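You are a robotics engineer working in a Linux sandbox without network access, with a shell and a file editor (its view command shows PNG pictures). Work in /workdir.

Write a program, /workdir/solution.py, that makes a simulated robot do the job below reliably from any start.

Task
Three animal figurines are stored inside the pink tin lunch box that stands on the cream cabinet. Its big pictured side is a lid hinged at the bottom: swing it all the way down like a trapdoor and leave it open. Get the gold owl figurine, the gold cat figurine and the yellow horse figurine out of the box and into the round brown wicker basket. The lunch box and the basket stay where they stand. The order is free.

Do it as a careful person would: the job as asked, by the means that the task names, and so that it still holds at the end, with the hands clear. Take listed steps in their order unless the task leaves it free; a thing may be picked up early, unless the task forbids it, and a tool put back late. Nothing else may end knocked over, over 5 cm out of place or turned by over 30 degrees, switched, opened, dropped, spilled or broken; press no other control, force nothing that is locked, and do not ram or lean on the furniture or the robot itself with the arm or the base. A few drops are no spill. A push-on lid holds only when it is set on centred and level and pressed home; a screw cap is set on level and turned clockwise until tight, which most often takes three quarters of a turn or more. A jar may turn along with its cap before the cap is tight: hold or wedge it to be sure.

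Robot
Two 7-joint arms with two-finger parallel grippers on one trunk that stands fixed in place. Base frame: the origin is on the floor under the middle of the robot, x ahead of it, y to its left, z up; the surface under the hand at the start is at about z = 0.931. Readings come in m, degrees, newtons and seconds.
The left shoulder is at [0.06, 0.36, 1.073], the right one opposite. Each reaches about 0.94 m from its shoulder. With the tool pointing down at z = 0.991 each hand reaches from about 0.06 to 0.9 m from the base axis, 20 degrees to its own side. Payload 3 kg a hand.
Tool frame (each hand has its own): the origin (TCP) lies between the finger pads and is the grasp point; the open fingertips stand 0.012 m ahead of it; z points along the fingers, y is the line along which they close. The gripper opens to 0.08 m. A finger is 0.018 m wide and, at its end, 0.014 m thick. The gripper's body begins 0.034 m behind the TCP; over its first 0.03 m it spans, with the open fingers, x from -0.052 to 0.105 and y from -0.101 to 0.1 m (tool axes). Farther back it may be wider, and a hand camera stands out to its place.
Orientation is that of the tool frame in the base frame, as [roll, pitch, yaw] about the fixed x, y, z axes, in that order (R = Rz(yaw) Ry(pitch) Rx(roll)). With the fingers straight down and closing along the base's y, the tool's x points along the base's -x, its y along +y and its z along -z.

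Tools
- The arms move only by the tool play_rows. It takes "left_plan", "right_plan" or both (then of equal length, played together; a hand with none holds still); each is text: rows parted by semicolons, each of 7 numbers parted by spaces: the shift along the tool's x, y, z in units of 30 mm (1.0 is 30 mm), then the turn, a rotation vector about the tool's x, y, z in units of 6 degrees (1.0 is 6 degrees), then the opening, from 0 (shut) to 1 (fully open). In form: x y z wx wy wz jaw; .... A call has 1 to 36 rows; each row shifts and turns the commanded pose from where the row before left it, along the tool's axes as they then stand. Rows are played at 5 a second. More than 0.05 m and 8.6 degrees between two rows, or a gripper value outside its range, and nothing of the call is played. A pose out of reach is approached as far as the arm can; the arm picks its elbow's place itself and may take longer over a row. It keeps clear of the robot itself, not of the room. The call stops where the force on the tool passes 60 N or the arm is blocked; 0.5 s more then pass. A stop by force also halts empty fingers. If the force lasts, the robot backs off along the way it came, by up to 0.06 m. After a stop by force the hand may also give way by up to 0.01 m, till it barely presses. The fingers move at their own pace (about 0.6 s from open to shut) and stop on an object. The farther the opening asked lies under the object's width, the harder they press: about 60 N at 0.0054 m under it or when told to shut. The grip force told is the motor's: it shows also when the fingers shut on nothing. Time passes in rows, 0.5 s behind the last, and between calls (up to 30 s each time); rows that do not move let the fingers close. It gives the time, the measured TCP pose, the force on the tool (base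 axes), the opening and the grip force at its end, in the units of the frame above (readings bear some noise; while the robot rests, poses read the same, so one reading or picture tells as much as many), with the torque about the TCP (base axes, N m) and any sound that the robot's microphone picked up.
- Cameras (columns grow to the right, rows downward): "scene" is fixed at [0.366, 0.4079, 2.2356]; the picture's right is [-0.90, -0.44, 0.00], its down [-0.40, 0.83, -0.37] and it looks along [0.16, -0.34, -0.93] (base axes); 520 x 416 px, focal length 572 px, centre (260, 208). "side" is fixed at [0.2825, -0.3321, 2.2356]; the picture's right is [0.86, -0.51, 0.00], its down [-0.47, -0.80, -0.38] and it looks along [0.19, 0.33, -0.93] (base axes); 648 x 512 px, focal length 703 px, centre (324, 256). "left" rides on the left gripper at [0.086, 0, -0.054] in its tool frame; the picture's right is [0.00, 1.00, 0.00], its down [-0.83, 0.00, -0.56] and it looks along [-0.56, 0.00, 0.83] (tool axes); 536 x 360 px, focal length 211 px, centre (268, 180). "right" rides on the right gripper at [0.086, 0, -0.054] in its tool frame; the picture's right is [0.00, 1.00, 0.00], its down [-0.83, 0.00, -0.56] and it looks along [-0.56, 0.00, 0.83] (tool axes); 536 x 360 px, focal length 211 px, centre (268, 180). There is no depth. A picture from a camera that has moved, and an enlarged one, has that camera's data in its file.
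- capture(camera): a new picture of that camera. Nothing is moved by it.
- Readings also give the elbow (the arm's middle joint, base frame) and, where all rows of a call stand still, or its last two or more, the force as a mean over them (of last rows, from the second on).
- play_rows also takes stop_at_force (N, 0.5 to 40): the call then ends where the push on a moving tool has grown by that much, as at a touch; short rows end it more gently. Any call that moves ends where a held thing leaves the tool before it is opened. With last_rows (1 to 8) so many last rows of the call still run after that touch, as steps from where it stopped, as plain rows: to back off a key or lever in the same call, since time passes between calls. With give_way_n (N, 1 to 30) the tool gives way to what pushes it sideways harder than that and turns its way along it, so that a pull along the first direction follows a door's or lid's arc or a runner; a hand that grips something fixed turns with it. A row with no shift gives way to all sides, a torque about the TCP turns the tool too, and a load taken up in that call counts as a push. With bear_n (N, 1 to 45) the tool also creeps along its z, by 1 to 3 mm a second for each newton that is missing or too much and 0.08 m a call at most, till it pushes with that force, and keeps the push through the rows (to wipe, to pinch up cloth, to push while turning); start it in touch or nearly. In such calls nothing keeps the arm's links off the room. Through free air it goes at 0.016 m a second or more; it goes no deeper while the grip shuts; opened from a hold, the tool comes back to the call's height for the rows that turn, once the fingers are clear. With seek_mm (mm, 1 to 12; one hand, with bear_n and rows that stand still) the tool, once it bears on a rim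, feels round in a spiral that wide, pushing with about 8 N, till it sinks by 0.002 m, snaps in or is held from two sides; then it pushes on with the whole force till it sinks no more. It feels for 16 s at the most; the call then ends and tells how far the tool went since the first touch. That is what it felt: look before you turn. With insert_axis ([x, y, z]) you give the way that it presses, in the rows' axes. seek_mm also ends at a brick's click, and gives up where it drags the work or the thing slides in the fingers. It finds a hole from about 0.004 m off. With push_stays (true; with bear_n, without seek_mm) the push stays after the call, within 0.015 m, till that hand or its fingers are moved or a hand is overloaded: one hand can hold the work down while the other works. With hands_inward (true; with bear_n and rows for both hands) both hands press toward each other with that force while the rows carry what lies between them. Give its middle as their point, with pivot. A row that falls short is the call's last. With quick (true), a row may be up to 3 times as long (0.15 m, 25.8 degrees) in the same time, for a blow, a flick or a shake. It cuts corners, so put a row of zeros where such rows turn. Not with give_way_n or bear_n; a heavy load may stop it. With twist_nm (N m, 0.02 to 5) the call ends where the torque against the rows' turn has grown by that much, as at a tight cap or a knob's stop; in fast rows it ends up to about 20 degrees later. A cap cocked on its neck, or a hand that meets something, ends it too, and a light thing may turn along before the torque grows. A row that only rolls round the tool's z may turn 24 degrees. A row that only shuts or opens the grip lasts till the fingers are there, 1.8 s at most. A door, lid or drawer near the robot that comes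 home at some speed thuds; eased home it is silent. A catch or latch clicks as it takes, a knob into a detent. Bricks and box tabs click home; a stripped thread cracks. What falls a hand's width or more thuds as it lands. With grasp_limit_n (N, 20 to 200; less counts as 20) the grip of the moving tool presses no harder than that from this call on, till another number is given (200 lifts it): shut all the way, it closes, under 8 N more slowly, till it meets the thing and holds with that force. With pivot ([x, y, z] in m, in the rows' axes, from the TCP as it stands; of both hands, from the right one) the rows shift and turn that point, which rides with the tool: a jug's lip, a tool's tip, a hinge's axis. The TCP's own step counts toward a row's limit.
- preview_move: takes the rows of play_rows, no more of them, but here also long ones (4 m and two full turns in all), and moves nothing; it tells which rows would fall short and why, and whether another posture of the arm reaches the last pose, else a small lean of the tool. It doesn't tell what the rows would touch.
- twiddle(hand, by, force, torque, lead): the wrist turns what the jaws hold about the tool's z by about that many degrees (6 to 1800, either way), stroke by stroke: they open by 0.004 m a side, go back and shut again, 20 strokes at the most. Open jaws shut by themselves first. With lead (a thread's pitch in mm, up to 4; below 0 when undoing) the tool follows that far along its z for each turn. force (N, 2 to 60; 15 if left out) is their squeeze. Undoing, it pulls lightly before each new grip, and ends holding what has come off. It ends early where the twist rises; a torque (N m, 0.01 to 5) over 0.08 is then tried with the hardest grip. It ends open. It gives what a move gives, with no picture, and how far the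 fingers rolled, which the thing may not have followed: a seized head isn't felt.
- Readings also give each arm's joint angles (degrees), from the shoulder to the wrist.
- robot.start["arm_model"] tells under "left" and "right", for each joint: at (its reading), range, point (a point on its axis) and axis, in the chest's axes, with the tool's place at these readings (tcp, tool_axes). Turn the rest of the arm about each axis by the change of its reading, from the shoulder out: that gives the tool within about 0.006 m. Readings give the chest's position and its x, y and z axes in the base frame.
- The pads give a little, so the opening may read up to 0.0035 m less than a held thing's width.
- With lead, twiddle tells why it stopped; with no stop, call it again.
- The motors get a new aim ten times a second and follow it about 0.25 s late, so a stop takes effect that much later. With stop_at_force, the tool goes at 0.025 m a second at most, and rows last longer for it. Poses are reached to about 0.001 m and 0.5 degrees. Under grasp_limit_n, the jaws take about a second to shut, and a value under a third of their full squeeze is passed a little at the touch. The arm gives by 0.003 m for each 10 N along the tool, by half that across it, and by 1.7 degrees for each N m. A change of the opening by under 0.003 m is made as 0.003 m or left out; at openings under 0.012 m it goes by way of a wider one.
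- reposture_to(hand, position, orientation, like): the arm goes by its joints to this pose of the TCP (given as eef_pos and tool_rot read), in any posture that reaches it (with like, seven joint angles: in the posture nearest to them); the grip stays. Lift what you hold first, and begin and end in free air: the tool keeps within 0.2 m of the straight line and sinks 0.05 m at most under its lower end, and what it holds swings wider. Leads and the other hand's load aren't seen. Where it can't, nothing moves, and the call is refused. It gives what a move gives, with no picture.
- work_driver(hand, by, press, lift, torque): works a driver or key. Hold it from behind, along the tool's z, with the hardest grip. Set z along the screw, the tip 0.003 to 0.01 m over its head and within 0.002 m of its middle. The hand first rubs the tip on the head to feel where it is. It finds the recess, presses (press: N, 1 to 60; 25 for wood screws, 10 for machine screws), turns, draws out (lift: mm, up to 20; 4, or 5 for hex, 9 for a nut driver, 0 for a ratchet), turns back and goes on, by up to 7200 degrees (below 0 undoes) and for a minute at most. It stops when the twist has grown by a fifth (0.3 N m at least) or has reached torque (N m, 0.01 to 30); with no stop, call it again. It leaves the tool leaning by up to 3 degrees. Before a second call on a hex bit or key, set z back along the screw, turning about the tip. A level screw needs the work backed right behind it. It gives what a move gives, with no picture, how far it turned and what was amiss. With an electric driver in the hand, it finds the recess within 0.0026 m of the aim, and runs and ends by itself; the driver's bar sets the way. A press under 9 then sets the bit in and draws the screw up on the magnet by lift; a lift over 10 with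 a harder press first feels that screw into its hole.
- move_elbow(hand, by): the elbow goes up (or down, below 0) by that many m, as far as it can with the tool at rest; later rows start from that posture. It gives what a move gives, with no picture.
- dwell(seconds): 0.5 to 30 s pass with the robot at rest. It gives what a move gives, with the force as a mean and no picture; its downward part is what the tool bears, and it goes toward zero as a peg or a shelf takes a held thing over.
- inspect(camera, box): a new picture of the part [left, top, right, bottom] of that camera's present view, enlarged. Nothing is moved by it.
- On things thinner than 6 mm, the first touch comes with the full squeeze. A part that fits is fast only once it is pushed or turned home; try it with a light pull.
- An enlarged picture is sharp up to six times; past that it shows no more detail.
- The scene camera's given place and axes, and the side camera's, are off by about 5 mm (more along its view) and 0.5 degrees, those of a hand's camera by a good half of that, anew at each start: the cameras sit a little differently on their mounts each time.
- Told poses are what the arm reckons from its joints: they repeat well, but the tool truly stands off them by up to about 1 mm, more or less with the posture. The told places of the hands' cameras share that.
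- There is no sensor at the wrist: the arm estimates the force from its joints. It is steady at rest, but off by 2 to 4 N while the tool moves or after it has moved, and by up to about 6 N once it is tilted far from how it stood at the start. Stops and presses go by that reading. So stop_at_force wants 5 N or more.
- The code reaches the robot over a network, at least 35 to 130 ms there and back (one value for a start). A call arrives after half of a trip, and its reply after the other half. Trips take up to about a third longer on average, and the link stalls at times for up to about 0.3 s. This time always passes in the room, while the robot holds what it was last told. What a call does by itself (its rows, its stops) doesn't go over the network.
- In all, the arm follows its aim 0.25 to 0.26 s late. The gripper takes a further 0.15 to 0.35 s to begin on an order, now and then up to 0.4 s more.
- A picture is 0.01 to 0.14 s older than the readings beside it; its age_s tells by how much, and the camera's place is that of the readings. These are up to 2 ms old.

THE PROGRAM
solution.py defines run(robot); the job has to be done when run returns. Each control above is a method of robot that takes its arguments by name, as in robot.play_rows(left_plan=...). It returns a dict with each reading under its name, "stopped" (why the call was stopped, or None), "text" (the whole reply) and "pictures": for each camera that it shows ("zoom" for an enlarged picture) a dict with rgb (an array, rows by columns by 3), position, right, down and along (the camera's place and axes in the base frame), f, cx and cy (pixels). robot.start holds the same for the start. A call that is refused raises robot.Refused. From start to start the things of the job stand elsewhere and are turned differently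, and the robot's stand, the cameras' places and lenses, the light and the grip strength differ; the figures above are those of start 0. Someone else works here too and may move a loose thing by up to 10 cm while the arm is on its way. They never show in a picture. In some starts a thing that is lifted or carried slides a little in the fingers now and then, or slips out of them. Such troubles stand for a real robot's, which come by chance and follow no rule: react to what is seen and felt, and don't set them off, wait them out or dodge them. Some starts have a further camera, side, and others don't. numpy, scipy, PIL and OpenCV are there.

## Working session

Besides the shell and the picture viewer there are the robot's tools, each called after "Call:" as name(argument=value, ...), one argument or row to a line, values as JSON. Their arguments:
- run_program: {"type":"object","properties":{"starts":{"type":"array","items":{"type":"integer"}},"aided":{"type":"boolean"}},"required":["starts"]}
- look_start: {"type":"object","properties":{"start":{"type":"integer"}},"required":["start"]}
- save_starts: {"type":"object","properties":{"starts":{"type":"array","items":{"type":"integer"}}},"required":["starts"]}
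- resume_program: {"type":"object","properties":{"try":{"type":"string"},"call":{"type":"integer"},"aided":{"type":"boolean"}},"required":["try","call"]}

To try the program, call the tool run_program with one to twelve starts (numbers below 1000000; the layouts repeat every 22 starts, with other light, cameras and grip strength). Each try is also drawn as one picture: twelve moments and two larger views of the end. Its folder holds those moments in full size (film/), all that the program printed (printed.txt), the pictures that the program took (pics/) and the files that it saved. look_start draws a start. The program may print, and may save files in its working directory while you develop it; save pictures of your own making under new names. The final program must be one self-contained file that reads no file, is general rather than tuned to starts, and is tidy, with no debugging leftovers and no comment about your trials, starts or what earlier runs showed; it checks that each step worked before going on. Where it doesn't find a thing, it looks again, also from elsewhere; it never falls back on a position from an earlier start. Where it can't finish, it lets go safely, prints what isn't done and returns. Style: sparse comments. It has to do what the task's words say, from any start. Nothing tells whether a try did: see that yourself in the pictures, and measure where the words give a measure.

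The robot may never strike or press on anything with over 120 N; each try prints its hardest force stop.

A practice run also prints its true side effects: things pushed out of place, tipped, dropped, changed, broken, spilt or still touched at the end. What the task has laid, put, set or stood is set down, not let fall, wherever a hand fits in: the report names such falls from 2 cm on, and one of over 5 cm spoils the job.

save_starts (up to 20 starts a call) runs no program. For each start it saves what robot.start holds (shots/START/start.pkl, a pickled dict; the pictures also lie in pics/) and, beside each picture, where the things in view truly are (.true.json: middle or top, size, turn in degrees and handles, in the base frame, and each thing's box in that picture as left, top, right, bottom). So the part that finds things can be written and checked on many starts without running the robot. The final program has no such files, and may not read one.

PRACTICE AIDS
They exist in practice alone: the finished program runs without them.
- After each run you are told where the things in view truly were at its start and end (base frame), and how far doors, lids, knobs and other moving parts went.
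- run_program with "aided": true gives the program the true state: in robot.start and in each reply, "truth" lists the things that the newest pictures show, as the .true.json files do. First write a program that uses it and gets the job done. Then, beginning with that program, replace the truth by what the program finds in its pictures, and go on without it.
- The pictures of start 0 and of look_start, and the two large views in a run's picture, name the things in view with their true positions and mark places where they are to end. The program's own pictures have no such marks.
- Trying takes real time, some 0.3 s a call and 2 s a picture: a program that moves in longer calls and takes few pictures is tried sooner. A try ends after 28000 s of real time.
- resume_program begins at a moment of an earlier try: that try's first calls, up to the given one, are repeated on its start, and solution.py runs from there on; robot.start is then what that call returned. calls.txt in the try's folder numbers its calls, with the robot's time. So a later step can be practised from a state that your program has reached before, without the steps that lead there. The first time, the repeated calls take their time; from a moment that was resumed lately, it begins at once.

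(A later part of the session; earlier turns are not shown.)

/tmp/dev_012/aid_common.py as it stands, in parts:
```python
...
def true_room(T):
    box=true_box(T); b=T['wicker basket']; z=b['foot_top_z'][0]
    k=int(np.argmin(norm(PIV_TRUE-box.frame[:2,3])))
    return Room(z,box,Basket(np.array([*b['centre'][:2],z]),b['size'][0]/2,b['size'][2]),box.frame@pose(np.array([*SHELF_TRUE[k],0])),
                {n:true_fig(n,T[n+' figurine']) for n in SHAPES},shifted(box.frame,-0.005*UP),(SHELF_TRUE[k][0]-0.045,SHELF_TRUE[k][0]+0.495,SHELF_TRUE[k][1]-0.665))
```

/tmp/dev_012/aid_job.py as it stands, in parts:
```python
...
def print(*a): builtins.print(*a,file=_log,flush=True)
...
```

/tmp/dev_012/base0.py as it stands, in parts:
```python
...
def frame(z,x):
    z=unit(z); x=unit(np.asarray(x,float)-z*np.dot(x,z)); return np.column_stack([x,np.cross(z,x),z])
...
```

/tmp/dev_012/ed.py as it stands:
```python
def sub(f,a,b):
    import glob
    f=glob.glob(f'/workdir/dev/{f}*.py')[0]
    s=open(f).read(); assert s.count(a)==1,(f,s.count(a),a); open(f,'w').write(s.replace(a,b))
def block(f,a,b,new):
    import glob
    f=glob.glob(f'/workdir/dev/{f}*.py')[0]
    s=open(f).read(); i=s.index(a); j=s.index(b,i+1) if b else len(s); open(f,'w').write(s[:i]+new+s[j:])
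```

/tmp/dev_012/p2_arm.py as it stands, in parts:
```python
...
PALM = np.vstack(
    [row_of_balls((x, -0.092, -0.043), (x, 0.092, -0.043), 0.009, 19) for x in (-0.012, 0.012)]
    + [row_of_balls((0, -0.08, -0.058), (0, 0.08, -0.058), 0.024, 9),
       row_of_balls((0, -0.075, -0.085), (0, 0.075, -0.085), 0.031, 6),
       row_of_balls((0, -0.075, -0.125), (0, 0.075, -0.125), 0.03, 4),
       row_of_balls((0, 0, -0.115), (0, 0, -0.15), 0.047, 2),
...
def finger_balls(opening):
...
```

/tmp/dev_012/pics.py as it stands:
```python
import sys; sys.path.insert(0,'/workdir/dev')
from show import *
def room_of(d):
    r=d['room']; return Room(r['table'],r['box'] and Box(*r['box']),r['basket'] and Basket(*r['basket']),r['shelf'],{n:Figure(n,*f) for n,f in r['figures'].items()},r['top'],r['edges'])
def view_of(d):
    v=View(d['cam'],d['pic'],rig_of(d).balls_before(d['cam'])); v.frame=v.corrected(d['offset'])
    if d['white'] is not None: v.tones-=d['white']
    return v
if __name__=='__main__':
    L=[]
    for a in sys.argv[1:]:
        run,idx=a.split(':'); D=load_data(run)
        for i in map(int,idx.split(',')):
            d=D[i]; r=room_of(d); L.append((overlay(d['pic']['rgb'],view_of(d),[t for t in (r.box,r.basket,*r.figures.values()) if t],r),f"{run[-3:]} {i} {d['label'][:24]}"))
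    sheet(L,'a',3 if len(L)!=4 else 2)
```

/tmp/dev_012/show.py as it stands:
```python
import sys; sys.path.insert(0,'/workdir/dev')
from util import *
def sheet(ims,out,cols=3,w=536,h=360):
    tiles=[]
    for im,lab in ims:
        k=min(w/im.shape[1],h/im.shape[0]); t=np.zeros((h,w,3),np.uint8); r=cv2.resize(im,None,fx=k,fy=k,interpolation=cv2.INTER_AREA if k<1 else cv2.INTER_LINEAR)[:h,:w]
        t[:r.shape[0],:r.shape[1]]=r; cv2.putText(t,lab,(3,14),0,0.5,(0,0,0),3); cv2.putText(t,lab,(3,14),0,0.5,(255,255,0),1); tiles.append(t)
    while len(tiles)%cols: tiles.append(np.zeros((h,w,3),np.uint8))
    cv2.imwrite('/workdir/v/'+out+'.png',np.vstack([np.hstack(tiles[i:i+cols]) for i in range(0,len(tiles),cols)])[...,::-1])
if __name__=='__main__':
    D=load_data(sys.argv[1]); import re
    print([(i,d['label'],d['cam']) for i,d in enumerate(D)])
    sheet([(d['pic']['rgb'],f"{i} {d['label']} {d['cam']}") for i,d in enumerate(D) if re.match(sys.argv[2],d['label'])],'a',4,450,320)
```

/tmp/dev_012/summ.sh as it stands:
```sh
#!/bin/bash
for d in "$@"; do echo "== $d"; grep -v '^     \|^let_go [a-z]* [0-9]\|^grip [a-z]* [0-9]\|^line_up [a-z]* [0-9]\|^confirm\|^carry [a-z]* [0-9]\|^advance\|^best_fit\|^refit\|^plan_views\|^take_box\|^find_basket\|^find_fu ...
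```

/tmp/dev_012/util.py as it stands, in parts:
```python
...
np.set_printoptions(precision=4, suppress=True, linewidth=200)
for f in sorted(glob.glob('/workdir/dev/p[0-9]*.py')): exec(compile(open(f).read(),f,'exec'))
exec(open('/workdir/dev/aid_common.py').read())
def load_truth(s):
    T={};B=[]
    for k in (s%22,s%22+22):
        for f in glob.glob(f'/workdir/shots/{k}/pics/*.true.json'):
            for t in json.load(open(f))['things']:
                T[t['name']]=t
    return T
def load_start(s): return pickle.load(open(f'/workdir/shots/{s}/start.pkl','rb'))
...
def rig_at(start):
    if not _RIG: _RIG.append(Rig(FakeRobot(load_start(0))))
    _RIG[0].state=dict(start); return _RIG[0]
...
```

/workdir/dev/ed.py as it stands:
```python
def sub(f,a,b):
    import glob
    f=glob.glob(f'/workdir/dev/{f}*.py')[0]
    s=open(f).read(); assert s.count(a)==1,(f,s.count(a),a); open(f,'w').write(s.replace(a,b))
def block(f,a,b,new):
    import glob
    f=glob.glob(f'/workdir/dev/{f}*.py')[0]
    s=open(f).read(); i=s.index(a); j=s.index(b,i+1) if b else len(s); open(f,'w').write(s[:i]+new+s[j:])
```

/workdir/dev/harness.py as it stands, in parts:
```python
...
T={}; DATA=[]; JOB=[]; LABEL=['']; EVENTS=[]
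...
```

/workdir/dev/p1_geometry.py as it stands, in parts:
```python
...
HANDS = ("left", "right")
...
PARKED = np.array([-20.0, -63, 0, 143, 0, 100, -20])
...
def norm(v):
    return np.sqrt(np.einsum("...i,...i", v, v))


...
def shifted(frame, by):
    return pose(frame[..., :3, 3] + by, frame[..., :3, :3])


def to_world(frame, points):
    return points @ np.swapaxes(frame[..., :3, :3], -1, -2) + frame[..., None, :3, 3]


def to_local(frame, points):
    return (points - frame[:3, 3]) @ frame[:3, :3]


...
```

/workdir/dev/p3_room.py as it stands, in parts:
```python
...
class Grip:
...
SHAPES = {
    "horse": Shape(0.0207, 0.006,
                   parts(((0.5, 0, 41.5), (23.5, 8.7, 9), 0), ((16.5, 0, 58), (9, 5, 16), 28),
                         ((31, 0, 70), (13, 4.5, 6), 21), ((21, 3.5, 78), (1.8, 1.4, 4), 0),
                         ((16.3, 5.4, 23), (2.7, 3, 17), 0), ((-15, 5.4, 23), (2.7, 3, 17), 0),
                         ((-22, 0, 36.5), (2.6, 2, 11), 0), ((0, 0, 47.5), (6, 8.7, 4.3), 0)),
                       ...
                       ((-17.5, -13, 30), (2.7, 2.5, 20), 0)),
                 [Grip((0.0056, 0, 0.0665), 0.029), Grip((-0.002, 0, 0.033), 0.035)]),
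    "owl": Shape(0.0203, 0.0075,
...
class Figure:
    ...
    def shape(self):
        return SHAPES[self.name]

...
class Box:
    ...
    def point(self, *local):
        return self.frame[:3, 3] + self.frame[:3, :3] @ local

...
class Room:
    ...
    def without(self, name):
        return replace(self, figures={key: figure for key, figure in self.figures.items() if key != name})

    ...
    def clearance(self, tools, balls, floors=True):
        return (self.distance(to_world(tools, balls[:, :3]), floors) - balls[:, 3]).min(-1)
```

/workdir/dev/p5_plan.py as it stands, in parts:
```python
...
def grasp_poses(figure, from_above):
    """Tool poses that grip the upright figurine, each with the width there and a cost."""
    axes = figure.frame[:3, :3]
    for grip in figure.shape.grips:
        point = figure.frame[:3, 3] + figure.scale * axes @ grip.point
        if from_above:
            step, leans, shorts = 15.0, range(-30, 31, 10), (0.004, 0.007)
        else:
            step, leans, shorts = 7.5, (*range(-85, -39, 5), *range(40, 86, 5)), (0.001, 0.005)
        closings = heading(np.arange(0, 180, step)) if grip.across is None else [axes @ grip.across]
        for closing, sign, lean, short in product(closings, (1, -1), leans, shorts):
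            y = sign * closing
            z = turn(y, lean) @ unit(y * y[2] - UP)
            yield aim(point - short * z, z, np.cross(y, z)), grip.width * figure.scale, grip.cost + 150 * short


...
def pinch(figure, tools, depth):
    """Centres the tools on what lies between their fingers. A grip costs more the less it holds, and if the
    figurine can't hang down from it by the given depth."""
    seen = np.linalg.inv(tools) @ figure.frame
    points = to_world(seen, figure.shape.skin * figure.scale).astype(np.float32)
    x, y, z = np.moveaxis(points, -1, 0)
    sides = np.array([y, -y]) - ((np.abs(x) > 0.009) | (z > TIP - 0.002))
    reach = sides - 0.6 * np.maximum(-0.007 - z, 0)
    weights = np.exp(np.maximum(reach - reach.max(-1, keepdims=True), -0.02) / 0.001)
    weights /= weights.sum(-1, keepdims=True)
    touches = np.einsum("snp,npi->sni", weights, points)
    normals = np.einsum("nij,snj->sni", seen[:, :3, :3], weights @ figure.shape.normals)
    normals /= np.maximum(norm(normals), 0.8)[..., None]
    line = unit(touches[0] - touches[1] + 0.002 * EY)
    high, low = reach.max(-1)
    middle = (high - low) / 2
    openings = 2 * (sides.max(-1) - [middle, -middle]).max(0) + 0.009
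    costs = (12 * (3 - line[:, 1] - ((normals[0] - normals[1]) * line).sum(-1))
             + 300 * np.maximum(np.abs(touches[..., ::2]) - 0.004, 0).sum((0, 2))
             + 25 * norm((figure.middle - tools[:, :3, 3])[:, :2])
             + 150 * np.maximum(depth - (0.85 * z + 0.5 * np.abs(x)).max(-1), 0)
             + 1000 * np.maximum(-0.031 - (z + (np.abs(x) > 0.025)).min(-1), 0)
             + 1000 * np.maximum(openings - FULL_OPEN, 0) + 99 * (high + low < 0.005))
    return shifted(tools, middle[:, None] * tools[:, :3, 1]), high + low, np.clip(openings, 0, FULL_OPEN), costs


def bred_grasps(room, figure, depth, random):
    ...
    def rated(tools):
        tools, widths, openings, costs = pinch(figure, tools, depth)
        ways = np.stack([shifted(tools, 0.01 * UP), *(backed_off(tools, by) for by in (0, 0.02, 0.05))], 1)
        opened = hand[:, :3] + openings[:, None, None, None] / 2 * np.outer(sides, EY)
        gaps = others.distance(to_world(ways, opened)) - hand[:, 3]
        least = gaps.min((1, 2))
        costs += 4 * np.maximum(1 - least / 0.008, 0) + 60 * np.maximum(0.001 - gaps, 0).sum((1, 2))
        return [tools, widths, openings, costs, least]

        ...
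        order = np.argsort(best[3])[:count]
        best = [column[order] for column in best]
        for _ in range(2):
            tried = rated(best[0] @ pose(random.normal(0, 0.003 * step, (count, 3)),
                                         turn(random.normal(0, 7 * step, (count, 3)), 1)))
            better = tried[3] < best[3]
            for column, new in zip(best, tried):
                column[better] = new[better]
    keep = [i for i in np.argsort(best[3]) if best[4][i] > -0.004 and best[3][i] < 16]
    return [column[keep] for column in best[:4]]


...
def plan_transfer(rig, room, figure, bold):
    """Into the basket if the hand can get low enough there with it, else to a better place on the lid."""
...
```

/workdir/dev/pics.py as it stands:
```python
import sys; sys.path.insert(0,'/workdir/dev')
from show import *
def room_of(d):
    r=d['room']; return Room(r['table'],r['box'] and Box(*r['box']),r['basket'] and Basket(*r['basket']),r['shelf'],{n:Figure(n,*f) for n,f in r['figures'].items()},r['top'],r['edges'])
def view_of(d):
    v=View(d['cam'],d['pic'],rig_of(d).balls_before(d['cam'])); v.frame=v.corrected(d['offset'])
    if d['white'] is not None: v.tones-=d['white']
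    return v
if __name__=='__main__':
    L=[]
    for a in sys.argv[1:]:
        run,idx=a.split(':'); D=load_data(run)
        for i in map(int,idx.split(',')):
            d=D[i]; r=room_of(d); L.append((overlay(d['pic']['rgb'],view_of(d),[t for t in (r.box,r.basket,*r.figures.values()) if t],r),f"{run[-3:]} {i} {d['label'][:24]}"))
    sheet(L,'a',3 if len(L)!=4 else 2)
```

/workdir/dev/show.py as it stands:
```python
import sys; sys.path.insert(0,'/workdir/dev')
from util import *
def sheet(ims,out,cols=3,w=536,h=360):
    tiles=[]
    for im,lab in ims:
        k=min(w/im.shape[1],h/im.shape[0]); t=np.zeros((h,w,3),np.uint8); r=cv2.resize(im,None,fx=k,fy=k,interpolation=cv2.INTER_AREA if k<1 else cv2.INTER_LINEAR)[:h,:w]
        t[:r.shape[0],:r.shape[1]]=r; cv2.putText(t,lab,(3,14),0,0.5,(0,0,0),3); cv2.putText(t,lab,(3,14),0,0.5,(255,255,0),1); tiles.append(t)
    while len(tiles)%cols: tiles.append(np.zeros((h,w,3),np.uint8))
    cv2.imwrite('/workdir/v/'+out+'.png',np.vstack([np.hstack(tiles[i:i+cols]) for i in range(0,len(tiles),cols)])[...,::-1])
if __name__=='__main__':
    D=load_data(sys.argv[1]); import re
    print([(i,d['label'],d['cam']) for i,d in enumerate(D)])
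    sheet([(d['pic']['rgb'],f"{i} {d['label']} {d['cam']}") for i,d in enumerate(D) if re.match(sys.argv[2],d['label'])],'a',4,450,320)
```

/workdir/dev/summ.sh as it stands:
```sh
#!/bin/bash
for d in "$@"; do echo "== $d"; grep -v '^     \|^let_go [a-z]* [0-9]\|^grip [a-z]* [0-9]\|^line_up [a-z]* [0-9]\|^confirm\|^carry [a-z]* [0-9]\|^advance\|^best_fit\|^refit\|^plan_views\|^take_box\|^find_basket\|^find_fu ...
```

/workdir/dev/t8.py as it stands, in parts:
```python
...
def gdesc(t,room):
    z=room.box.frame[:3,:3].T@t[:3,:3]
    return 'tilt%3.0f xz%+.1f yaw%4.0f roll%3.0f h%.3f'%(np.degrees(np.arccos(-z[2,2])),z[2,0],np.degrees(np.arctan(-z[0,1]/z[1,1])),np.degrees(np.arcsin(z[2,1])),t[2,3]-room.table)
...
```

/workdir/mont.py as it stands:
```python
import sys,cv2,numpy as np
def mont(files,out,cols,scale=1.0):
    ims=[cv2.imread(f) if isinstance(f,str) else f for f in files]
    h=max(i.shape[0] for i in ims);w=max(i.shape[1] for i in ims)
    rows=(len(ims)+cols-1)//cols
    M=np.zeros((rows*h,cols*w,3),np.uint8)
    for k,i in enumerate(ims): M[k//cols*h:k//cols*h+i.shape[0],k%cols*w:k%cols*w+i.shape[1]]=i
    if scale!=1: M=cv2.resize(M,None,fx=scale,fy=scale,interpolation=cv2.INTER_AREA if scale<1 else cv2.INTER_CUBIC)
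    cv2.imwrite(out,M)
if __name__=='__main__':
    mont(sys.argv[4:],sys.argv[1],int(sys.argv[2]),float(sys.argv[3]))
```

```bash
cd /workdir && grep -n 'palm' /tmp/dev_012/p5_plan.py; cat dev/t8.py dev/t2.py; dev/summ.sh runs/013_start58 | sed -n '14,52p'
```

```text
19:    # Half way down the hand stands still and the opening fingers lower the lid; this keeps the palm off the top.
91:    palm = np.minimum(others.clearance(ways, PALM).min(1),
95:        some = np.flatnonzero((widths == width) & (palm > 0.002))
99:    costs = costs + 4 * np.maximum(1 - palm / 0.012, 0) ** 2 + 4 * np.maximum(1 - best / 0.007, 0) ** 2
206:                palm, gaps = (others.clearance(path, balls, floors=False) for balls in (PALM, load))
208:                if palm.min() > 0.001 and gaps.min() > least:
209:                    tight = 4 * max(1 - np.minimum(palm, gaps)[-31:-10].min() / 0.028, 0) ** 2
from util import *
import time
def scenario(k,kind,rng):
    room=true_room(load_truth(k)); room.box.angle=88.2
    name=rng.choice(list(SHAPES)); f=room.figures[name]
    for n,a in zip([n for n in SHAPES if n!=name],(0,120)):
        room.figures[n]=replace(room.figures[n],frame=pose(room.basket.foot+0.032*heading(a)+0.005*UP,room.figures[n].frame[:3,:3]))
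    ST=stances(name,f.scale,kind in 'ABE')
    for _ in range(5000):
        if kind=='A': g=f.shifted(-f.frame[:3,3])
        else: g=ST[rng.integers(len(ST))]
        if kind in 'ABC': p=room.box.point(rng.uniform(0.0,0.07),rng.uniform(-.09,.09),0)
        else: p=room.box.point(rng.uniform(-0.25,0.05),rng.uniform(-.35,.17),0)
        p[2]=room.level(p); g=g.shifted(p); b=g.balls()
        if (room.without(name).distance(b[:,:3]+0.001*UP,floors=False)-b[:,3]).min()>0 and room.inland(p)>0.03 and not room.basket.holds(g) and (kind in 'ABC')==room.box.holds(g) and (kind not in 'AB' or to_local(room.box.frame,p)[0]>0.023): break
    room.figures[name]=g
    return room,g
def where(room,g): return '%s n%.3f v%+.3f dir%4.0f'%(g.name[0],*to_local(room.box.frame,g.middle)[:2],np.degrees(np.arctan2(*(room.box.frame[:3,:3].T@g.frame[:3,0 if g.upright else 2])[1::-1])))
def gdesc(t,room):
    z=room.box.frame[:3,:3].T@t[:3,:3]
    return 'tilt%3.0f xz%+.1f yaw%4.0f roll%3.0f h%.3f'%(np.degrees(np.arccos(-z[2,2])),z[2,0],np.degrees(np.arctan(-z[0,1]/z[1,1])),np.degrees(np.arcsin(z[2,1])),t[2,3]-room.table)
if __name__=='__main__':
  rig=rig_at(load_start(0))
  for h in HANDS: rig.state[h+'_joint angles']=PARKED
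  for kind in sys.argv[1]:
    for i in eval(sys.argv[2]):
        rng=np.random.default_rng(i+100); room,g=scenario(i%22,kind,rng); t0=time.time()
        try:
            t=plan_transfer(rig,room,g,True)
            r='%s %s c%.1f pinch %.1f w%.3f gap %.4f fall %.3f '%(t.hand[0],'BASKET' if t.basket else 'lid',t.cost,pinch(g,t.grasp[None],0)[3][0],t.width,room.without(g.name).clearance(t.grasp,np.vstack([PALM,finger_balls(t.opening)])),t.fall)+gdesc(t.grasp,room)
        except Trouble as e: r='NONE !!!!'
        print(kind,i,where(room,g),'%.0fs'%(time.time()-t0),r,flush=True)
from util import *
import time
class Fake:
    Refused=KeyError
    def __init__(s,k): s.start=load_start(k)
def desc(t,room):
    if t is None: return 'NONE !!!!!!!!'
    z=room.box.frame[:3,:3].T@t.grasp[:3,:3]
    return '%s c%.1f tilt%3.0f xz%+.1f yaw%4.0f h%.3f play%.0f fall%.0f q%s'%(t.hand[0],t.cost,np.degrees(np.arccos(-z[2,2])),z[2,0],np.degrees(np.arctan(-z[0,1]/z[1,1])),t.grasp[2,3]-room.table,(t.opening-t.width)*500,t.fall*1000,t.posture.round().astype(int))
for k in map(int,sys.argv[1:]):
    rig=Rig(Fake(k)); room=true_room(load_truth(k)); room.box.angle=88.2
    for h in HANDS: rig.state[h+'_joint angles']=PARKED
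    for n in SHAPES:
        f=room.figures[n]; t0=time.time()
        t=plan_to_lid(rig,room,f,reachable_grasps(rig,room,f,False)); s=f'{k} {n[0]} '+desc(t,room).split(' q')[0]+str(t and t.posture[[0,2]].round())+' %.1fs'%(time.time()-t0)
        if t is None: print(s); continue
        f=room.figures[n]=replace(f,frame=t.goal@np.linalg.inv(t.grasp)@f.frame); t0=time.time()
        t=plan_transfer(rig,room,f); print(s,'|',desc(t,room).split(' q')[0],t.posture[[0,2]].round(),'%.1fs'%(time.time()-t0))
        if t is None: del room.figures[n]; continue
        room.figures[n]=replace(f,frame=t.goal@np.linalg.inv(t.grasp)@f.frame)
plan_transfer  3.2s hand left lean 75 w 0.0291 open 0.0411 fall 0.000 cost 2.0 LID goal [0.645 0.044 1.002]
compare  0.1s 0.80 cat err [-0.8  0.4 -0.7] 1deg | prior cat err [-0.2 -1.6 -0.7] 2deg
compare  0.1s 0.66 cat err [-0.2 -0.1  1.1] 2deg | prior cat err [ 0.9 -1.1  0.7] 2deg
plan_transfer  2.5s hand right lean 10 w 0.0291 open 0.0491 fall 0.000 cost 1.3 BASKET goal [ 0.59  -0.171  1.001]
compare  0.1s 0.91 cat err [ 4.4 -0.6  0.9] 1deg | prior cat err [ 0.9 -1.1  0.7] 2deg
carry cat TROUBLE stopped in row 5 (right hand): the held thing left the tool; the commanded pose is now the measured one
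compare  0.1s 0.42 owl err [-2.4 -1.6 -1.2] 5deg | prior owl err [-0.1 -0.8 -1.3] 2deg
find_figure  2.1s 0.71 cat err [ 3.6 -4.7 -0.6] 2deg
examine (array([0.658, 0.037, 1.059]), 0.19) 3.2s [array([0.6593, 0.0411, 0.9691])]
find_figure  2.1s 0.74 cat err [-0.5 -4.2  1.9] 1deg
examine (array([0.659, 0.041, 0.969]), 0.08) 4.0s []
plan_transfer  2.5s hand right lean 20 w 0.0292 open 0.0492 fall 0.000 cost 1.1 BASKET goal [ 0.591 -0.174  1.001]
compare  0.1s 0.75 cat err [ 0.7 -3.6  2.2] 1deg | prior cat err [-0.5 -4.2  1.9] 1deg
compare  0.1s 0.14 cat err [0.7 3.4 1.4] 8deg | prior cat err [0.4 3.8 1.5] 6deg
compare  0.1s 0.39 horse err [-7.4  0.3  8.5] 9deg | prior horse err [-8.7 -0.   8.4] 7deg
find_figure  2.5s 0.56 cat err [ 1.9 -4.3 -0.6] 2deg
examine (array([ 0.584, -0.151,  0.925]), 0.09) 5.9s []
plan_transfer  2.3s hand left lean 80 w 0.0338 open 0.0458 fall 0.000 cost 2.7 LID goal [0.642 0.046 0.998]
compare  0.1s 0.58 owl err [-1.1  0.  -1. ] 1deg | prior owl err [-2.4 -1.6 -1.2] 5deg
carry owl TROUBLE something is in the way where the figurine should stand
find_figure  2.2s 0.53 owl err [ 1.3  0.7 -1. ] 175deg
examine (array([0.796, 0.078, 0.929]), 0.11) 4.1s []
plan_transfer  2.7s hand left lean 80 w 0.0340 open 0.0460 fall 0.000 cost 2.1 LID goal [0.654 0.091 1.   ]
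compare  0.1s 0.52 owl err [ 1.3  0.7 -0.3] 176deg | prior owl err [ 1.3  0.7 -1. ] 175deg
compare  0.1s 0.36 owl err [ 1.8 -0.5 -0.5] 178deg | prior owl err [ 2.1 -3.3 -0.7] 174deg
plan_transfer  2.9s hand right lean 20 w 0.0340 open 0.0540 fall 0.000 cost 1.4 BASKET goal [ 0.552 -0.16   0.998]
compare  0.1s 0.58 owl err [ 4.4 -2.3 -0.1] 175deg | prior owl err [ 2.1 -3.3 -0.7] 174deg
carry owl TROUBLE stopped in row 4 (right hand): the held thing left the tool; the commanded pose is now the measured one
find_figure  2.2s 0.58 owl err [ 2.3 -4.4 -0. ] 8deg
examine (array([0.654, 0.089, 1.055]), 0.19) 2.8s [array([0.6712, 0.1165, 0.9699])]
find_figure  2.3s 0.65 owl err [ 0.9 -4.8  1.5] 2deg
examine (array([0.671, 0.116, 0.97 ]), 0.08) 3.8s []
plan_transfer  3.5s hand right lean 20 w 0.0341 open 0.0541 fall 0.000 cost 1.1 BASKET goal [ 0.553 -0.159  0.998]
compare  0.1s 0.56 owl err [ 1.8 -4.1  1.4] 1deg | prior owl err [ 0.9 -4.8  1.5] 2deg
compare  0.1s 0.06 owl lying? est [ 0.557 -0.161  0.976] up 1.00 true [0.55, -0.16, 0.975] tilt 11 | prior owl lying? est [ 0.558 -0.16   0.976] up 1.00 true [0.55, -0.16
compare  0.1s 0.23 horse err [-1.4  8.7  8.5] 8deg | prior horse err [-1.5  9.1  8.5] 9deg
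compare  0.1s 0.60 cat err [ 5.7  2.6 -1.1] 5deg | prior cat err [ 6.8  4.6 -0.6] 1deg
find_figure  2.3s 0.63 horse err [ 3.3  2.3 -1.6] 1deg
find_figure  2.2s 0.40 owl lying? est [ 0.549 -0.158  0.965] up 1.00 true [0.55, -0.16, 0.975] tilt 11
```

```bash
cd /workdir && sed -n '/#21[6-9] /,/#235 /p' runs/013_start58/log.txt | grep -v 'pic\|refit\|best_fit' | cut -c1-230 | head -24; dev/summ.sh runs/013_start61 | sed -n '10,30p'; grep -n 'pic 3[0-9]\|^examine' runs/013_start61/log.txt | head -14
```

```text
     #217 play l 298.7 [0.7428, 0.1258, 1.0021] F [-3.3, -1.4, 1.5] w 0.0461 q [  11   26   16  111 -126   54  -40]  gap 0.053 
     #218 play l 299.6 [0.7611, 0.1308, 0.9987] F [-2.8, -0.4, 0.5] w 0.0461 q [  11   28   16  108 -126   53  -41]  gap 0.046 
     #219 play l 301.9 [0.7995, 0.1407, 0.9915] F [-2.9, -1.8, 0.4] w 0.0461 q [  10   34   14  100 -128   50  -42]  gap 0.040 
     #220 play l 303.5 [0.7994, 0.1406, 0.9915] F [-3.0, -1.7, 0.4] w 0.0339 q [  10   34   14  100 -128   50  -42]  gap 0.040 
grip owl 0.0s 
     #221 play l 304.2 [0.7997, 0.1418, 0.9951] F [-2.4, -1.2, -0.9] w 0.0339 q [  11   34   14  101 -132   55  -36]  gap 0.030 
     #222 play l 305.9 [0.7994, 0.1396, 1.0186] F [-2.6, -0.5, 2.9] w 0.0293 q [  11   32   14  101 -130   53  -38]  gap 0.042 
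     #223 play l 307.6 [0.7341, 0.1463, 1.022] F [-0.7, -1.3, 10.5] w 0.0293 q [  11   21   15  114 -126   52  -38]  gap 0.046 
     #224 play l 309.4 [0.6432, 0.0464, 1.0232] F [-1.1, -0.1, 21.4] w 0.0293 q [  15   14   19  125 -139   47  -31]  gap 0.078 
     #225 play l 310.4 [0.6427, 0.0466, 1.0248] F [-2.1, -0.8, 3.8] w 0.0293 q [  15   13   19  125 -138   46  -31]  gap 0.079 stopped in row 2 (left hand): the force on the tool changed by as much as w
     #227 play l 315.6 [0.8013, 0.1409, 1.0179] F [-0.4, 0.1, 42.4] w 0.0293 q [  12   32   12  101 -131   54  -37]  gap 0.044 
     #228 play l 316.7 [0.8018, 0.1414, 1.0182] F [-3.6, -1.2, 6.2] w 0.0293 q [  12   32   12  101 -130   54  -38]  gap 0.043 stopped in row 1 (left hand): the force on the tool changed by as much as w
carry owl TROUBLE something is in the way where the figurine should stand
     #229 play l 319.1 [0.8018, 0.1417, 1.0182] F [-3.4, -1.2, 0.7] w 0.0412 q [  12   32   12  101 -130   53  -38]  gap 0.043 
     #230 play l 321.0 [0.7492, 0.1283, 1.062] F [-1.7, -1.7, -0.3] w 0.0412 q [  14   21   13  110 -125   54  -40]  gap 0.061 
     #231 play l 322.6 [0.7492, 0.1283, 1.062] F [-1.7, -1.8, -0.1] w 0.08 q [  14   21   13  110 -125   54  -40]  gap 0.061 
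let_go owl 0.0s 
advance owl TROUBLE something is in the way where the figurine should stand
plan_views  0.1s left
     #232 repo l 324.3 [0.663, 0.021, 1.0665] F [-1.9, -1.0, 0.8] w 0.08 q [ 20  19  22 108 -87  58 -63] dq 0 gap 0.078 
     #236 repo l 327.2 [0.643, 0.0585, 1.036] F [-2.8, -1.3, 1.7] w 0.08 q [  3  13  28 116 -49  35 -28] dq 1 gap 0.079 
     #237 repo l 328.8 [0.6777, 0.1262, 1.0881] F [-2.5, -1.7, 0.1] w 0.08 q [-15   8  36 124 -11  12   7] dq 1 gap 0.055 
check_basket  1.5s box err [-0.6  0.3  0.2  0.1 -0.2 -0.1] true [0.779 0.08 ] basket err [-2.4 -1.4  0.9 -0.5  1.6] true [0.583, -0.147]
find_figure  2.2s 0.53 owl err [ 1.3  0.7 -1. ] 175deg
compare  0.1s 0.61 horse err [-4.6 -0.8  1.3] 1deg | prior horse err [-2.4 -0.9  1.6] 2deg
plan_transfer  1.2s hand right lean 0 w 0.0109 open 0.0309 fall 0.000 cost 1.8 BASKET goal [ 0.774 -0.13   1.006]
   !! reposture_to was refused: it found no way there; nothing moved
compare  0.1s 0.70 horse err [-2.  -0.7  1.1] 1deg | prior horse err [-2.4 -0.9  1.6] 2deg
carry horse TROUBLE stopped in row 5 (right hand): the held thing left the tool; the commanded pose is now the measured one
compare  0.1s 0.75 cat err [ 0.7 -2.4 -0.7] 6deg | prior cat err [-0.  -0.5  0.4] 1deg
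compare  0.1s 0.68 owl err [ 1.7 -1.2 -0.8] 3deg | prior owl err [ 0.6  0.  -0.1] 1deg
find_figure  2.3s 0.42 horse lying? est [0.609 0.171 0.945] up -0.24 true [0.598, 0.169, 0.953] tilt 115
examine (array([0.662, 0.084, 1.094]), 0.19) 4.9s [array([0.6086, 0.1707, 0.9447])]
find_figure  2.2s 0.34 horse lying? est [0.605 0.17  0.949] up -0.22 true [0.598, 0.169, 0.953] tilt 115
examine (array([0.609, 0.171, 0.945]), 0.08) 4.6s [array([0.6054, 0.1702, 0.949 ])]
compare  0.1s 0.72 cat err [-0.3 -1.2 -0.6] 5deg | prior cat err [ 0.7 -2.4 -0.7] 6deg
compare  0.1s 0.62 owl err [ 0.4 -0.8 -0.6] 1deg | prior owl err [ 1.7 -1.2 -0.8] 3deg
find_figure  2.2s 0.06 horse lying? est [0.897 0.024 0.97 ] up 1.00 true [0.598, 0.169, 0.953] tilt 115
examine (array([0.806, 0.131, 0.939]), 0.11) 3.1s []
find_figure  2.1s 0.08 horse lying? est [ 0.87  -0.013  0.97 ] up 1.00 true [0.598, 0.169, 0.953] tilt 115
examine (array([ 0.806, -0.117,  0.934]), 0.09) 3.4s []
find_figure  2.2s 0.39 horse lying? est [0.605 0.171 0.948] up -0.18 true [0.598, 0.169, 0.953] tilt 115
examine (array([0.58 , 0.19 , 0.934]), 0.22) 3.8s [array([0.6049, 0.1709, 0.9482])]
find_figure  2.0s 0.34 horse lying? est [0.606 0.172 0.949] up -0.19 true [0.598, 0.169, 0.953] tilt 115
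examine (array([0.605, 0.171, 0.948]), 0.08) 3.9s [array([0.6064, 0.1715, 0.949 ])]
67:examine (array([0.802, 0.132, 0.939]), 0.11) 6.7s []
150:     pic 30 right zoom
154:     pic 31 right 
155:     pic 32 right zoom
157:     pic 33 scene 
158:     pic 34 side 
167:examine (array([0.662, 0.084, 1.094]), 0.19) 4.9s [array([0.6086, 0.1707, 0.9447])]
171:     pic 35 right 
172:     pic 36 right zoom
176:     pic 37 right 
177:     pic 38 right zoom
181:     pic 39 scene 
187:examine (array([0.609, 0.171, 0.945]), 0.08) 4.6s [array([0.6054, 0.1702, 0.949 ])]
204:examine (array([0.806, 0.131, 0.939]), 0.11) 3.1s []
```

```bash
cd /workdir && OMP_NUM_THREADS=1 python dev/pics.py 013_start61:30,32,36,38
```

```text
(no output)
```

View /workdir/v/a.png

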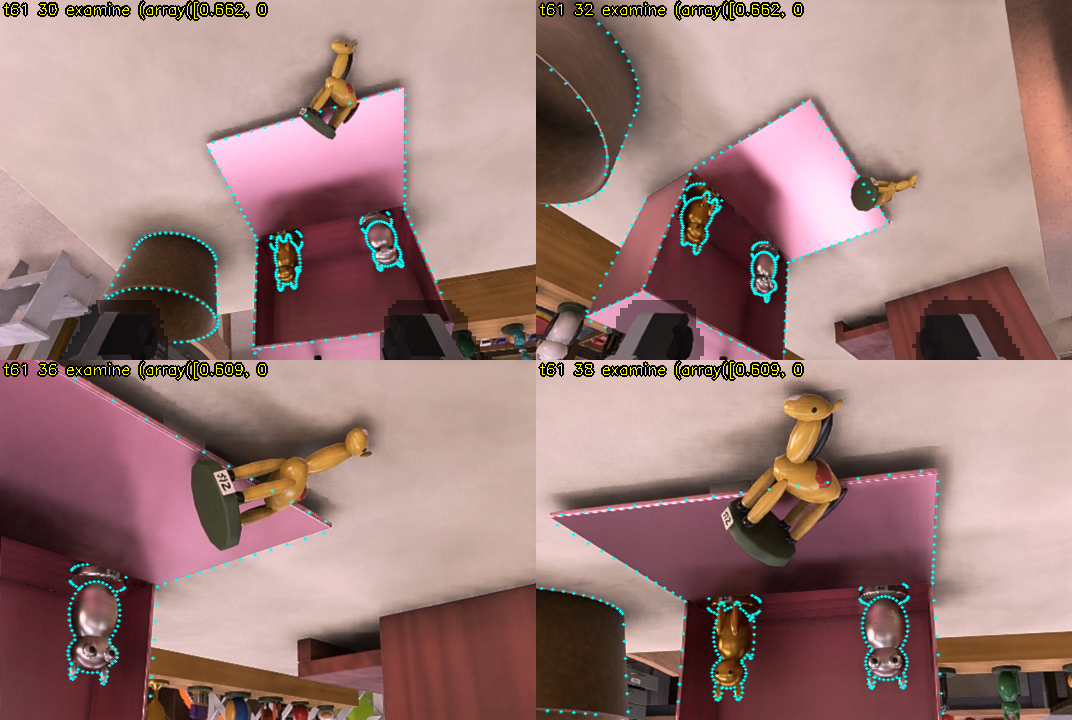

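```bash
cd /workdir/dev && cat > /tmp/e.py <<'EOF'
import sys; sys.path.insert(0,'/workdir/dev')
from ed import *
sub('p3','Grip((0.0056, 0, 0.0665), 0.029)','Grip((0.0035, 0, 0.0665), 0.029)')
sub('p5','range(-30, 31, 10), (0.004, 0.007)','range(-30, 31, 10), (0.0, 0.004)')
sub('p5','*range(40, 86, 5)), (0.001, 0.005)','*range(40, 86, 5)), (-0.002, 0.002)')
sub('p5','palm = np.minimum(others.clearance(ways, PALM).min(1),','palm = np.minimum(room.clearance(ways, PALM).min(1),')
sub('p5','''             + 300 * np.maximum(np.abs(touches[..., ::2]) - 0.004, 0).sum((0, 2))
''','''             + 300 * np.maximum(np.abs(touches[..., ::2]) - 0.004, 0).sum((0, 2))
             + 0.4e6 * (np.maximum(touches[..., 2] - 0.001, 0) ** 2).sum(0)
''')
sub('p5','''        costs += 4 * np.maximum(1 - least / 0.008, 0) + 60 * np.maximum(0.001 - gaps, 0).sum((1, 2))
''','''        costs += 8 * np.maximum(1 - least / 0.006, 0) ** 2 + 100 * np.maximum(0.001 - gaps, 0).sum((1, 2))
''')
sub('p5','if best[4][i] > -0.004 and best[3][i] < 16]','if best[4][i] > 0 and best[3][i] < 16]')
EOF
python /tmp/e.py
cat > t2.py <<'EOF'
from util import *
import time
def desc(t,room,f):
    if t is None: return 'NONE !!!!!!!!'
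    z=room.box.frame[:3,:3].T@t.grasp[:3,:3]; P=to_local(t.grasp,to_world(f.frame,f.scale*np.array([g.point for g in f.shape.grips]))); g=norm(P).argmin()
    return '%s c%.1f t%.0f y%.0f g%d%+.0f palm%.0f play%.0f fall%.0f'%(t.hand[0],t.cost,np.degrees(np.arccos(-z[2,2]))*np.sign(z[2,0]),np.degrees(np.arctan(-z[0,1]/z[1,1])),g,P[g,2]*1000,room.without(f.name).clearance(t.grasp,PALM)*1000,(t.opening-t.width)*500,t.fall*1000)
for k in eval(sys.argv[1]):
    rig=rig_at(load_start(k)); room=true_room(load_truth(k)); room.box.angle=88.2; s=f'{k}'
    for h in HANDS: rig.state[h+'_joint angles']=PARKED
    for n in SHAPES:
        s+=' || '+n[0]
        for _ in range(2):
            f=room.figures[n]
            try: t=plan_transfer(rig,room,f,False)
            except Trouble: s+=' NONE!!!'; del room.figures[n]; break
            s+=' '+(desc(t,room,f) if not t.basket else '| c%.1f f%.0f'%(t.cost,t.fall*1000))
            room.figures[n]=replace(f,frame=t.goal@np.linalg.inv(t.grasp)@f.frame)
    print(s.replace(' fall0',''),flush=True)
EOF
export OMP_NUM_THREADS=1; timeout 500 python t2.py 'range(11)' > /tmp/a.txt & timeout 500 python t2.py 'range(11,22)' > /tmp/b.txt & wait; cat /tmp/a.txt /tmp/b.txt
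```

```text
0 || h l c3.5 t80 y-0 g0+2 palm13 play10 | c0.6 f0 || c r c2.9 t80 y-6 g0+2 palm10 play4 | c0.7 f0 || o l c3.7 t80 y17 g0+2 palm7 play4 | c0.8 f0
1 || h r c2.5 t80 y0 g0+2 palm12 play10 | c0.7 f0 || c r c2.4 t80 y-9 g0+2 palm10 play6 | c0.7 f0 || o l c3.3 t80 y14 g0+2 palm8 play4 | c0.7 f0
2 || h l c1.4 t80 y-0 g0+2 palm12 play10 | c1.2 f0 || c r c2.9 t80 y-12 g0+2 palm9 play6 | c0.6 f0 || o l c2.9 t80 y11 g0+2 palm8 play4 | c1.2 f0
3 || h r c0.7 t-45 y-1 g0-2 palm10 play10 | c1.2 f0 || c r c1.8 t80 y-8 g0+2 palm11 play6 | c1.4 f0 || o l c2.9 t-45 y22 g0+2 palm12 play6 | c3.3 f6
4 || h l c1.4 t80 y1 g0+2 palm12 play10 | c0.7 f0 || c r c1.7 t80 y-10 g0+2 palm8 play6 | c0.7 f0 || o l c3.0 t80 y12 g0+2 palm7 play4 | c0.7 f0
5 || h l c0.8 t80 y0 g0-2 palm10 play10 | c0.7 f0 || c r c2.8 t80 y-11 g0+2 palm10 play4 | c0.7 f0 || o l c3.9 t80 y12 g0+2 palm9 play3 | c0.6 f0
6 || h l c1.5 t80 y-1 g0+2 palm13 play10 | c1.2 f0 || c r c1.9 t80 y-12 g0+2 palm10 play6 | c0.6 f0 || o l c2.9 t80 y11 g0+2 palm8 play4 | c1.7 f0
7 || h l c2.2 t80 y0 g0+2 palm11 play10 | c1.4 f0 || c l c3.2 t-50 y-18 g0+2 palm7 play6 | c0.8 f0 || o l c3.6 t80 y12 g0+2 palm8 play4 | c1.5 f0
8 || h l c4.1 t-50 y-1 g0+2 palm5 play10 | c0.9 f0 || c l c3.1 t-50 y-27 g0-2 palm7 play4 | c1.7 f0 || o l c3.9 t80 y18 g0+2 palm6 play4 | c3.1 f6
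9 || h r c0.9 t80 y-0 g0+2 palm13 play10 | c0.7 f0 || c r c2.7 t80 y-13 g0+2 palm8 play4 | c1.2 f0 || o l c3.6 t80 y9 g0+2 palm8 play3 | c1.3 f0
10 || h r c1.1 t80 y-0 g0+2 palm12 play10 | c2.4 f3 || c r c3.9 t80 y-10 g0+2 palm9 play3 | c2.7 f3 || o l c4.6 t80 y13 g0+2 palm9 play2 | c4.7 f12
11 || h l c2.6 t80 y-0 g0+2 palm12 play10 | c1.8 f0 || c l c3.0 t-50 y-21 g0+2 palm9 play4 | c1.3 f0 || o l c3.4 t80 y9 g0+2 palm8 play4 | c2.0 f0
12 || h l c1.8 t80 y0 g0+2 palm12 play10 | c2.5 f3 || c r c2.2 t80 y-12 g0+2 palm10 play6 | c2.8 f6 || o l c3.2 t80 y11 g0+2 palm9 play4 | c5.3 f12
13 || h l c1.8 t80 y-0 g0+2 palm13 play10 | c0.6 f0 || c r c3.2 t-50 y-14 g0+2 palm9 play4 | c0.6 f0 || o l c3.1 t80 y16 g0+2 palm8 play4 | c1.0 f0
14 || h l c1.5 t80 y0 g0+2 palm13 play10 | c0.7 f0 || c l c3.2 t-50 y-17 g0-2 palm8 play4 | c1.3 f0 || o l c3.5 t-50 y20 g0+2 palm9 play3 | c1.5 f0
15 || h r c1.4 t80 y0 g0+2 palm13 play10 | c1.2 f0 || c r c2.2 t80 y-15 g0+2 palm9 play6 | c1.2 f0 || o l c3.1 t80 y15 g0+2 palm7 play4 | c1.7 f0
16 || h r c1.2 t80 y1 g0+2 palm12 play10 | c0.7 f0 || c r c2.6 t80 y-7 g0+2 palm10 play4 | c1.4 f0 || o l c3.6 t80 y8 g0+2 palm9 play3 | c1.3 f0
17 || h l c1.8 t80 y-0 g0+2 palm11 play10 | c1.4 f0 || c r c2.7 t80 y-9 g0+2 palm11 play6 | c1.9 f0 || o l c3.2 t80 y14 g0+2 palm9 play4 | c3.2 f6
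18 || h l c4.1 t-50 y-0 g0+2 palm8 play10 | c0.6 f0 || c l c4.1 t-50 y-17 g0-2 palm9 play3 | c0.6 f0 || o l c4.8 t-50 y20 g0+2 palm9 play3 | c1.0 f0
19 || h r c1.0 t80 y0 g0+2 palm14 play10 | c1.3 f0 || c r c2.5 t80 y-14 g0+2 palm9 play6 | c0.6 f0 || o r c2.9 t80 y16 g0+2 palm8 play4 | c1.2 f0
20 || h l c1.9 t80 y0 g0+2 palm12 play10 | c0.6 f0 || c r c3.1 t80 y-15 g0+2 palm8 play4 | c0.7 f0 || o l c3.7 t80 y15 g0+2 palm8 play3 | c0.6 f0
21 || h r c0.8 t80 y-0 g0-2 palm10 play10 | c0.7 f0 || c r c3.9 t80 y-10 g0+2 palm10 play3 | c0.7 f0 || o l c4.6 t80 y12 g0+2 palm9 play2 | c0.7 f0
```

```bash
cd /workdir/dev && sed -i 's/(-0.002, 0.002)$/(-0.002, 0.001)/' p5_plan.py && grep -n 'shorts =' p5_plan.py && cat > t10.py <<'EOF'
from util import *
from t8 import gdesc
import time
k=int(sys.argv[1]); name=sys.argv[2]; sgn=int(sys.argv[3])
rig=rig_at(load_start(k))
for h in HANDS: rig.state[h+'_joint angles']=PARKED
for x,y in eval(sys.argv[4]):
    room=true_room(load_truth(k)); room.box.angle=88.2; f=room.figures[name]
    p=room.box.point(x/1000,sgn*y/1000,0); p[2]=f.frame[2,3]; g=f.shifted(p-f.frame[:3,3]); room.figures={name:g}; t0=time.time()
    try:
        t=plan_transfer(rig,room,g,True); P=to_local(t.grasp,to_world(g.frame,g.scale*np.array([q.point for q in g.shape.grips]))); i=norm(P).argmin()
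        r='%s c%.1f pinch %.1f w%.3f gap %.4f g%d %s '%(t.hand[0],t.cost,pinch(g,t.grasp[None],0)[3][0],t.width,room.without(g.name).clearance(t.grasp,np.vstack([PALM,finger_balls(t.opening)])),i,(P[i]*1000).round())+gdesc(t.grasp,room)
    except Trouble as e: r='NONE !!!!'
    print(k,name,x,sgn*y,'%.0fs'%(time.time()-t0),r,flush=True)
EOF
export OMP_NUM_THREADS=1; timeout 550 python t10.py 16 cat -1 'product((40,50,55,60),(0,35,60,70,78))' > /tmp/a.txt & timeout 550 python t10.py 21 owl 1 'product((40,50,55,62),(0,35,60,70,80))' > /tmp/b.txt & wait; cat /tmp/a.txt /tmp/b.txt
```

```text
72:            step, leans, shorts = 15.0, range(-30, 31, 10), (0.0, 0.004)
74:            step, leans, shorts = 7.5, (*range(-85, -39, 5), *range(40, 86, 5)), (-0.002, 0.001)
16 cat 40 0 1s r c6.9 pinch 0.1 w0.029 gap 0.0031 g0 [ 0. -0.  1.] tilt 85 xz+1.0 yaw   1 roll  0 h0.069
16 cat 40 -35 1s r c6.4 pinch 0.1 w0.029 gap 0.0027 g0 [ 0. -0.  1.] tilt 85 xz+1.0 yaw  -7 roll  0 h0.069
16 cat 40 -60 1s r c8.1 pinch 0.1 w0.029 gap 0.0027 g0 [ 0. -0.  1.] tilt 85 xz+1.0 yaw  -7 roll  0 h0.069
16 cat 40 -70 5s l c4.7 pinch 1.1 w0.028 gap 0.0045 g0 [-0. -1.  3.] tilt 83 xz+0.9 yaw -44 roll-18 h0.070
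16 cat 40 -78 4s NONE !!!!
16 cat 50 0 5s l c7.9 pinch 0.3 w0.029 gap 0.0019 g0 [-5.  0.  1.] tilt 52 xz-0.8 yaw  -7 roll 11 h0.066
16 cat 50 -35 5s r c8.4 pinch 0.2 w0.029 gap 0.0018 g0 [-4.  1.  2.] tilt 53 xz-0.8 yaw -18 roll -5 h0.067
16 cat 50 -60 5s r c13.3 pinch 0.2 w0.028 gap 0.0002 g0 [1. 1. 2.] tilt 56 xz-0.8 yaw -24 roll -2 h0.071
16 cat 50 -70 4s r c9.5 pinch 0.3 w0.028 gap 0.0024 g0 [ 1. -1.  3.] tilt 84 xz+0.9 yaw -34 roll-21 h0.068
16 cat 50 -78 4s NONE !!!!
16 cat 55 0 5s r c9.1 pinch 1.1 w0.029 gap 0.0022 g0 [-7.  0.  4.] tilt 54 xz-0.8 yaw   7 roll-15 h0.066
16 cat 55 -35 4s r c10.7 pinch 0.6 w0.029 gap 0.0011 g0 [-4.  1.  4.] tilt 54 xz-0.8 yaw -20 roll -2 h0.068
16 cat 55 -60 4s r c23.1 pinch 15.4 w0.032 gap 0.0061 g0 [-10.   2.   2.] tilt 85 xz+0.8 yaw -39 roll-32 h0.079
16 cat 55 -70 4s NONE !!!!
16 cat 55 -78 4s NONE !!!!
16 cat 60 0 5s r c11.3 pinch 0.2 w0.029 gap 0.0007 g0 [-5. -0.  0.] tilt 54 xz-0.8 yaw   6 roll-10 h0.065
16 cat 60 -35 4s NONE !!!!
16 cat 60 -60 4s r c24.1 pinch 15.0 w0.033 gap 0.0047 g0 [-11.   2.   3.] tilt 87 xz+0.8 yaw -34 roll-32 h0.080
16 cat 60 -70 4s NONE !!!!
16 cat 60 -78 4s NONE !!!!
21 owl 40 0 5s r c9.3 pinch 1.7 w0.034 gap 0.0029 g0 [-8.  0.  2.] tilt 88 xz+1.0 yaw  -0 roll -1 h0.076
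21 owl 40 35 5s l c3.8 pinch 0.2 w0.034 gap 0.0060 g0 [-5.  0.  1.] tilt 88 xz+1.0 yaw  15 roll  5 h0.073
21 owl 40 60 5s l c5.4 pinch 1.4 w0.034 gap 0.0047 g0 [ 1. -0.  2.] tilt 85 xz+1.0 yaw  19 roll 14 h0.067
21 owl 40 70 4s l c19.1 pinch 10.4 w0.035 gap 0.0010 g0 [4. 1. 4.] tilt 78 xz+0.9 yaw  46 roll 20 h0.065
21 owl 40 80 3s NONE !!!!
21 owl 50 0 3s NONE !!!!
21 owl 50 35 4s l c15.1 pinch 9.6 w0.035 gap 0.0061 g0 [-1. -1.  4.] tilt 88 xz+0.9 yaw  23 roll 20 h0.069
21 owl 50 60 4s l c14.1 pinch 8.4 w0.034 gap 0.0053 g0 [-2.  0.  5.] tilt 89 xz+1.0 yaw  26 roll 15 h0.070
21 owl 50 70 3s NONE !!!!
21 owl 50 80 3s NONE !!!!
21 owl 55 0 3s NONE !!!!
21 owl 55 35 4s l c21.3 pinch 14.1 w0.038 gap 0.0043 g0 [-12.  -3.  -0.] tilt 90 xz+0.9 yaw  19 roll 27 h0.080
21 owl 55 60 3s l c21.3 pinch 13.7 w0.038 gap 0.0029 g0 [-7. -3.  2.] tilt 87 xz+0.9 yaw  25 roll 31 h0.076
21 owl 55 70 3s NONE !!!!
21 owl 55 80 3s NONE !!!!
21 owl 62 0 3s NONE !!!!
21 owl 62 35 3s NONE !!!!
21 owl 62 60 3s NONE !!!!
21 owl 62 70 3s NONE !!!!
21 owl 62 80 3s NONE !!!!
```

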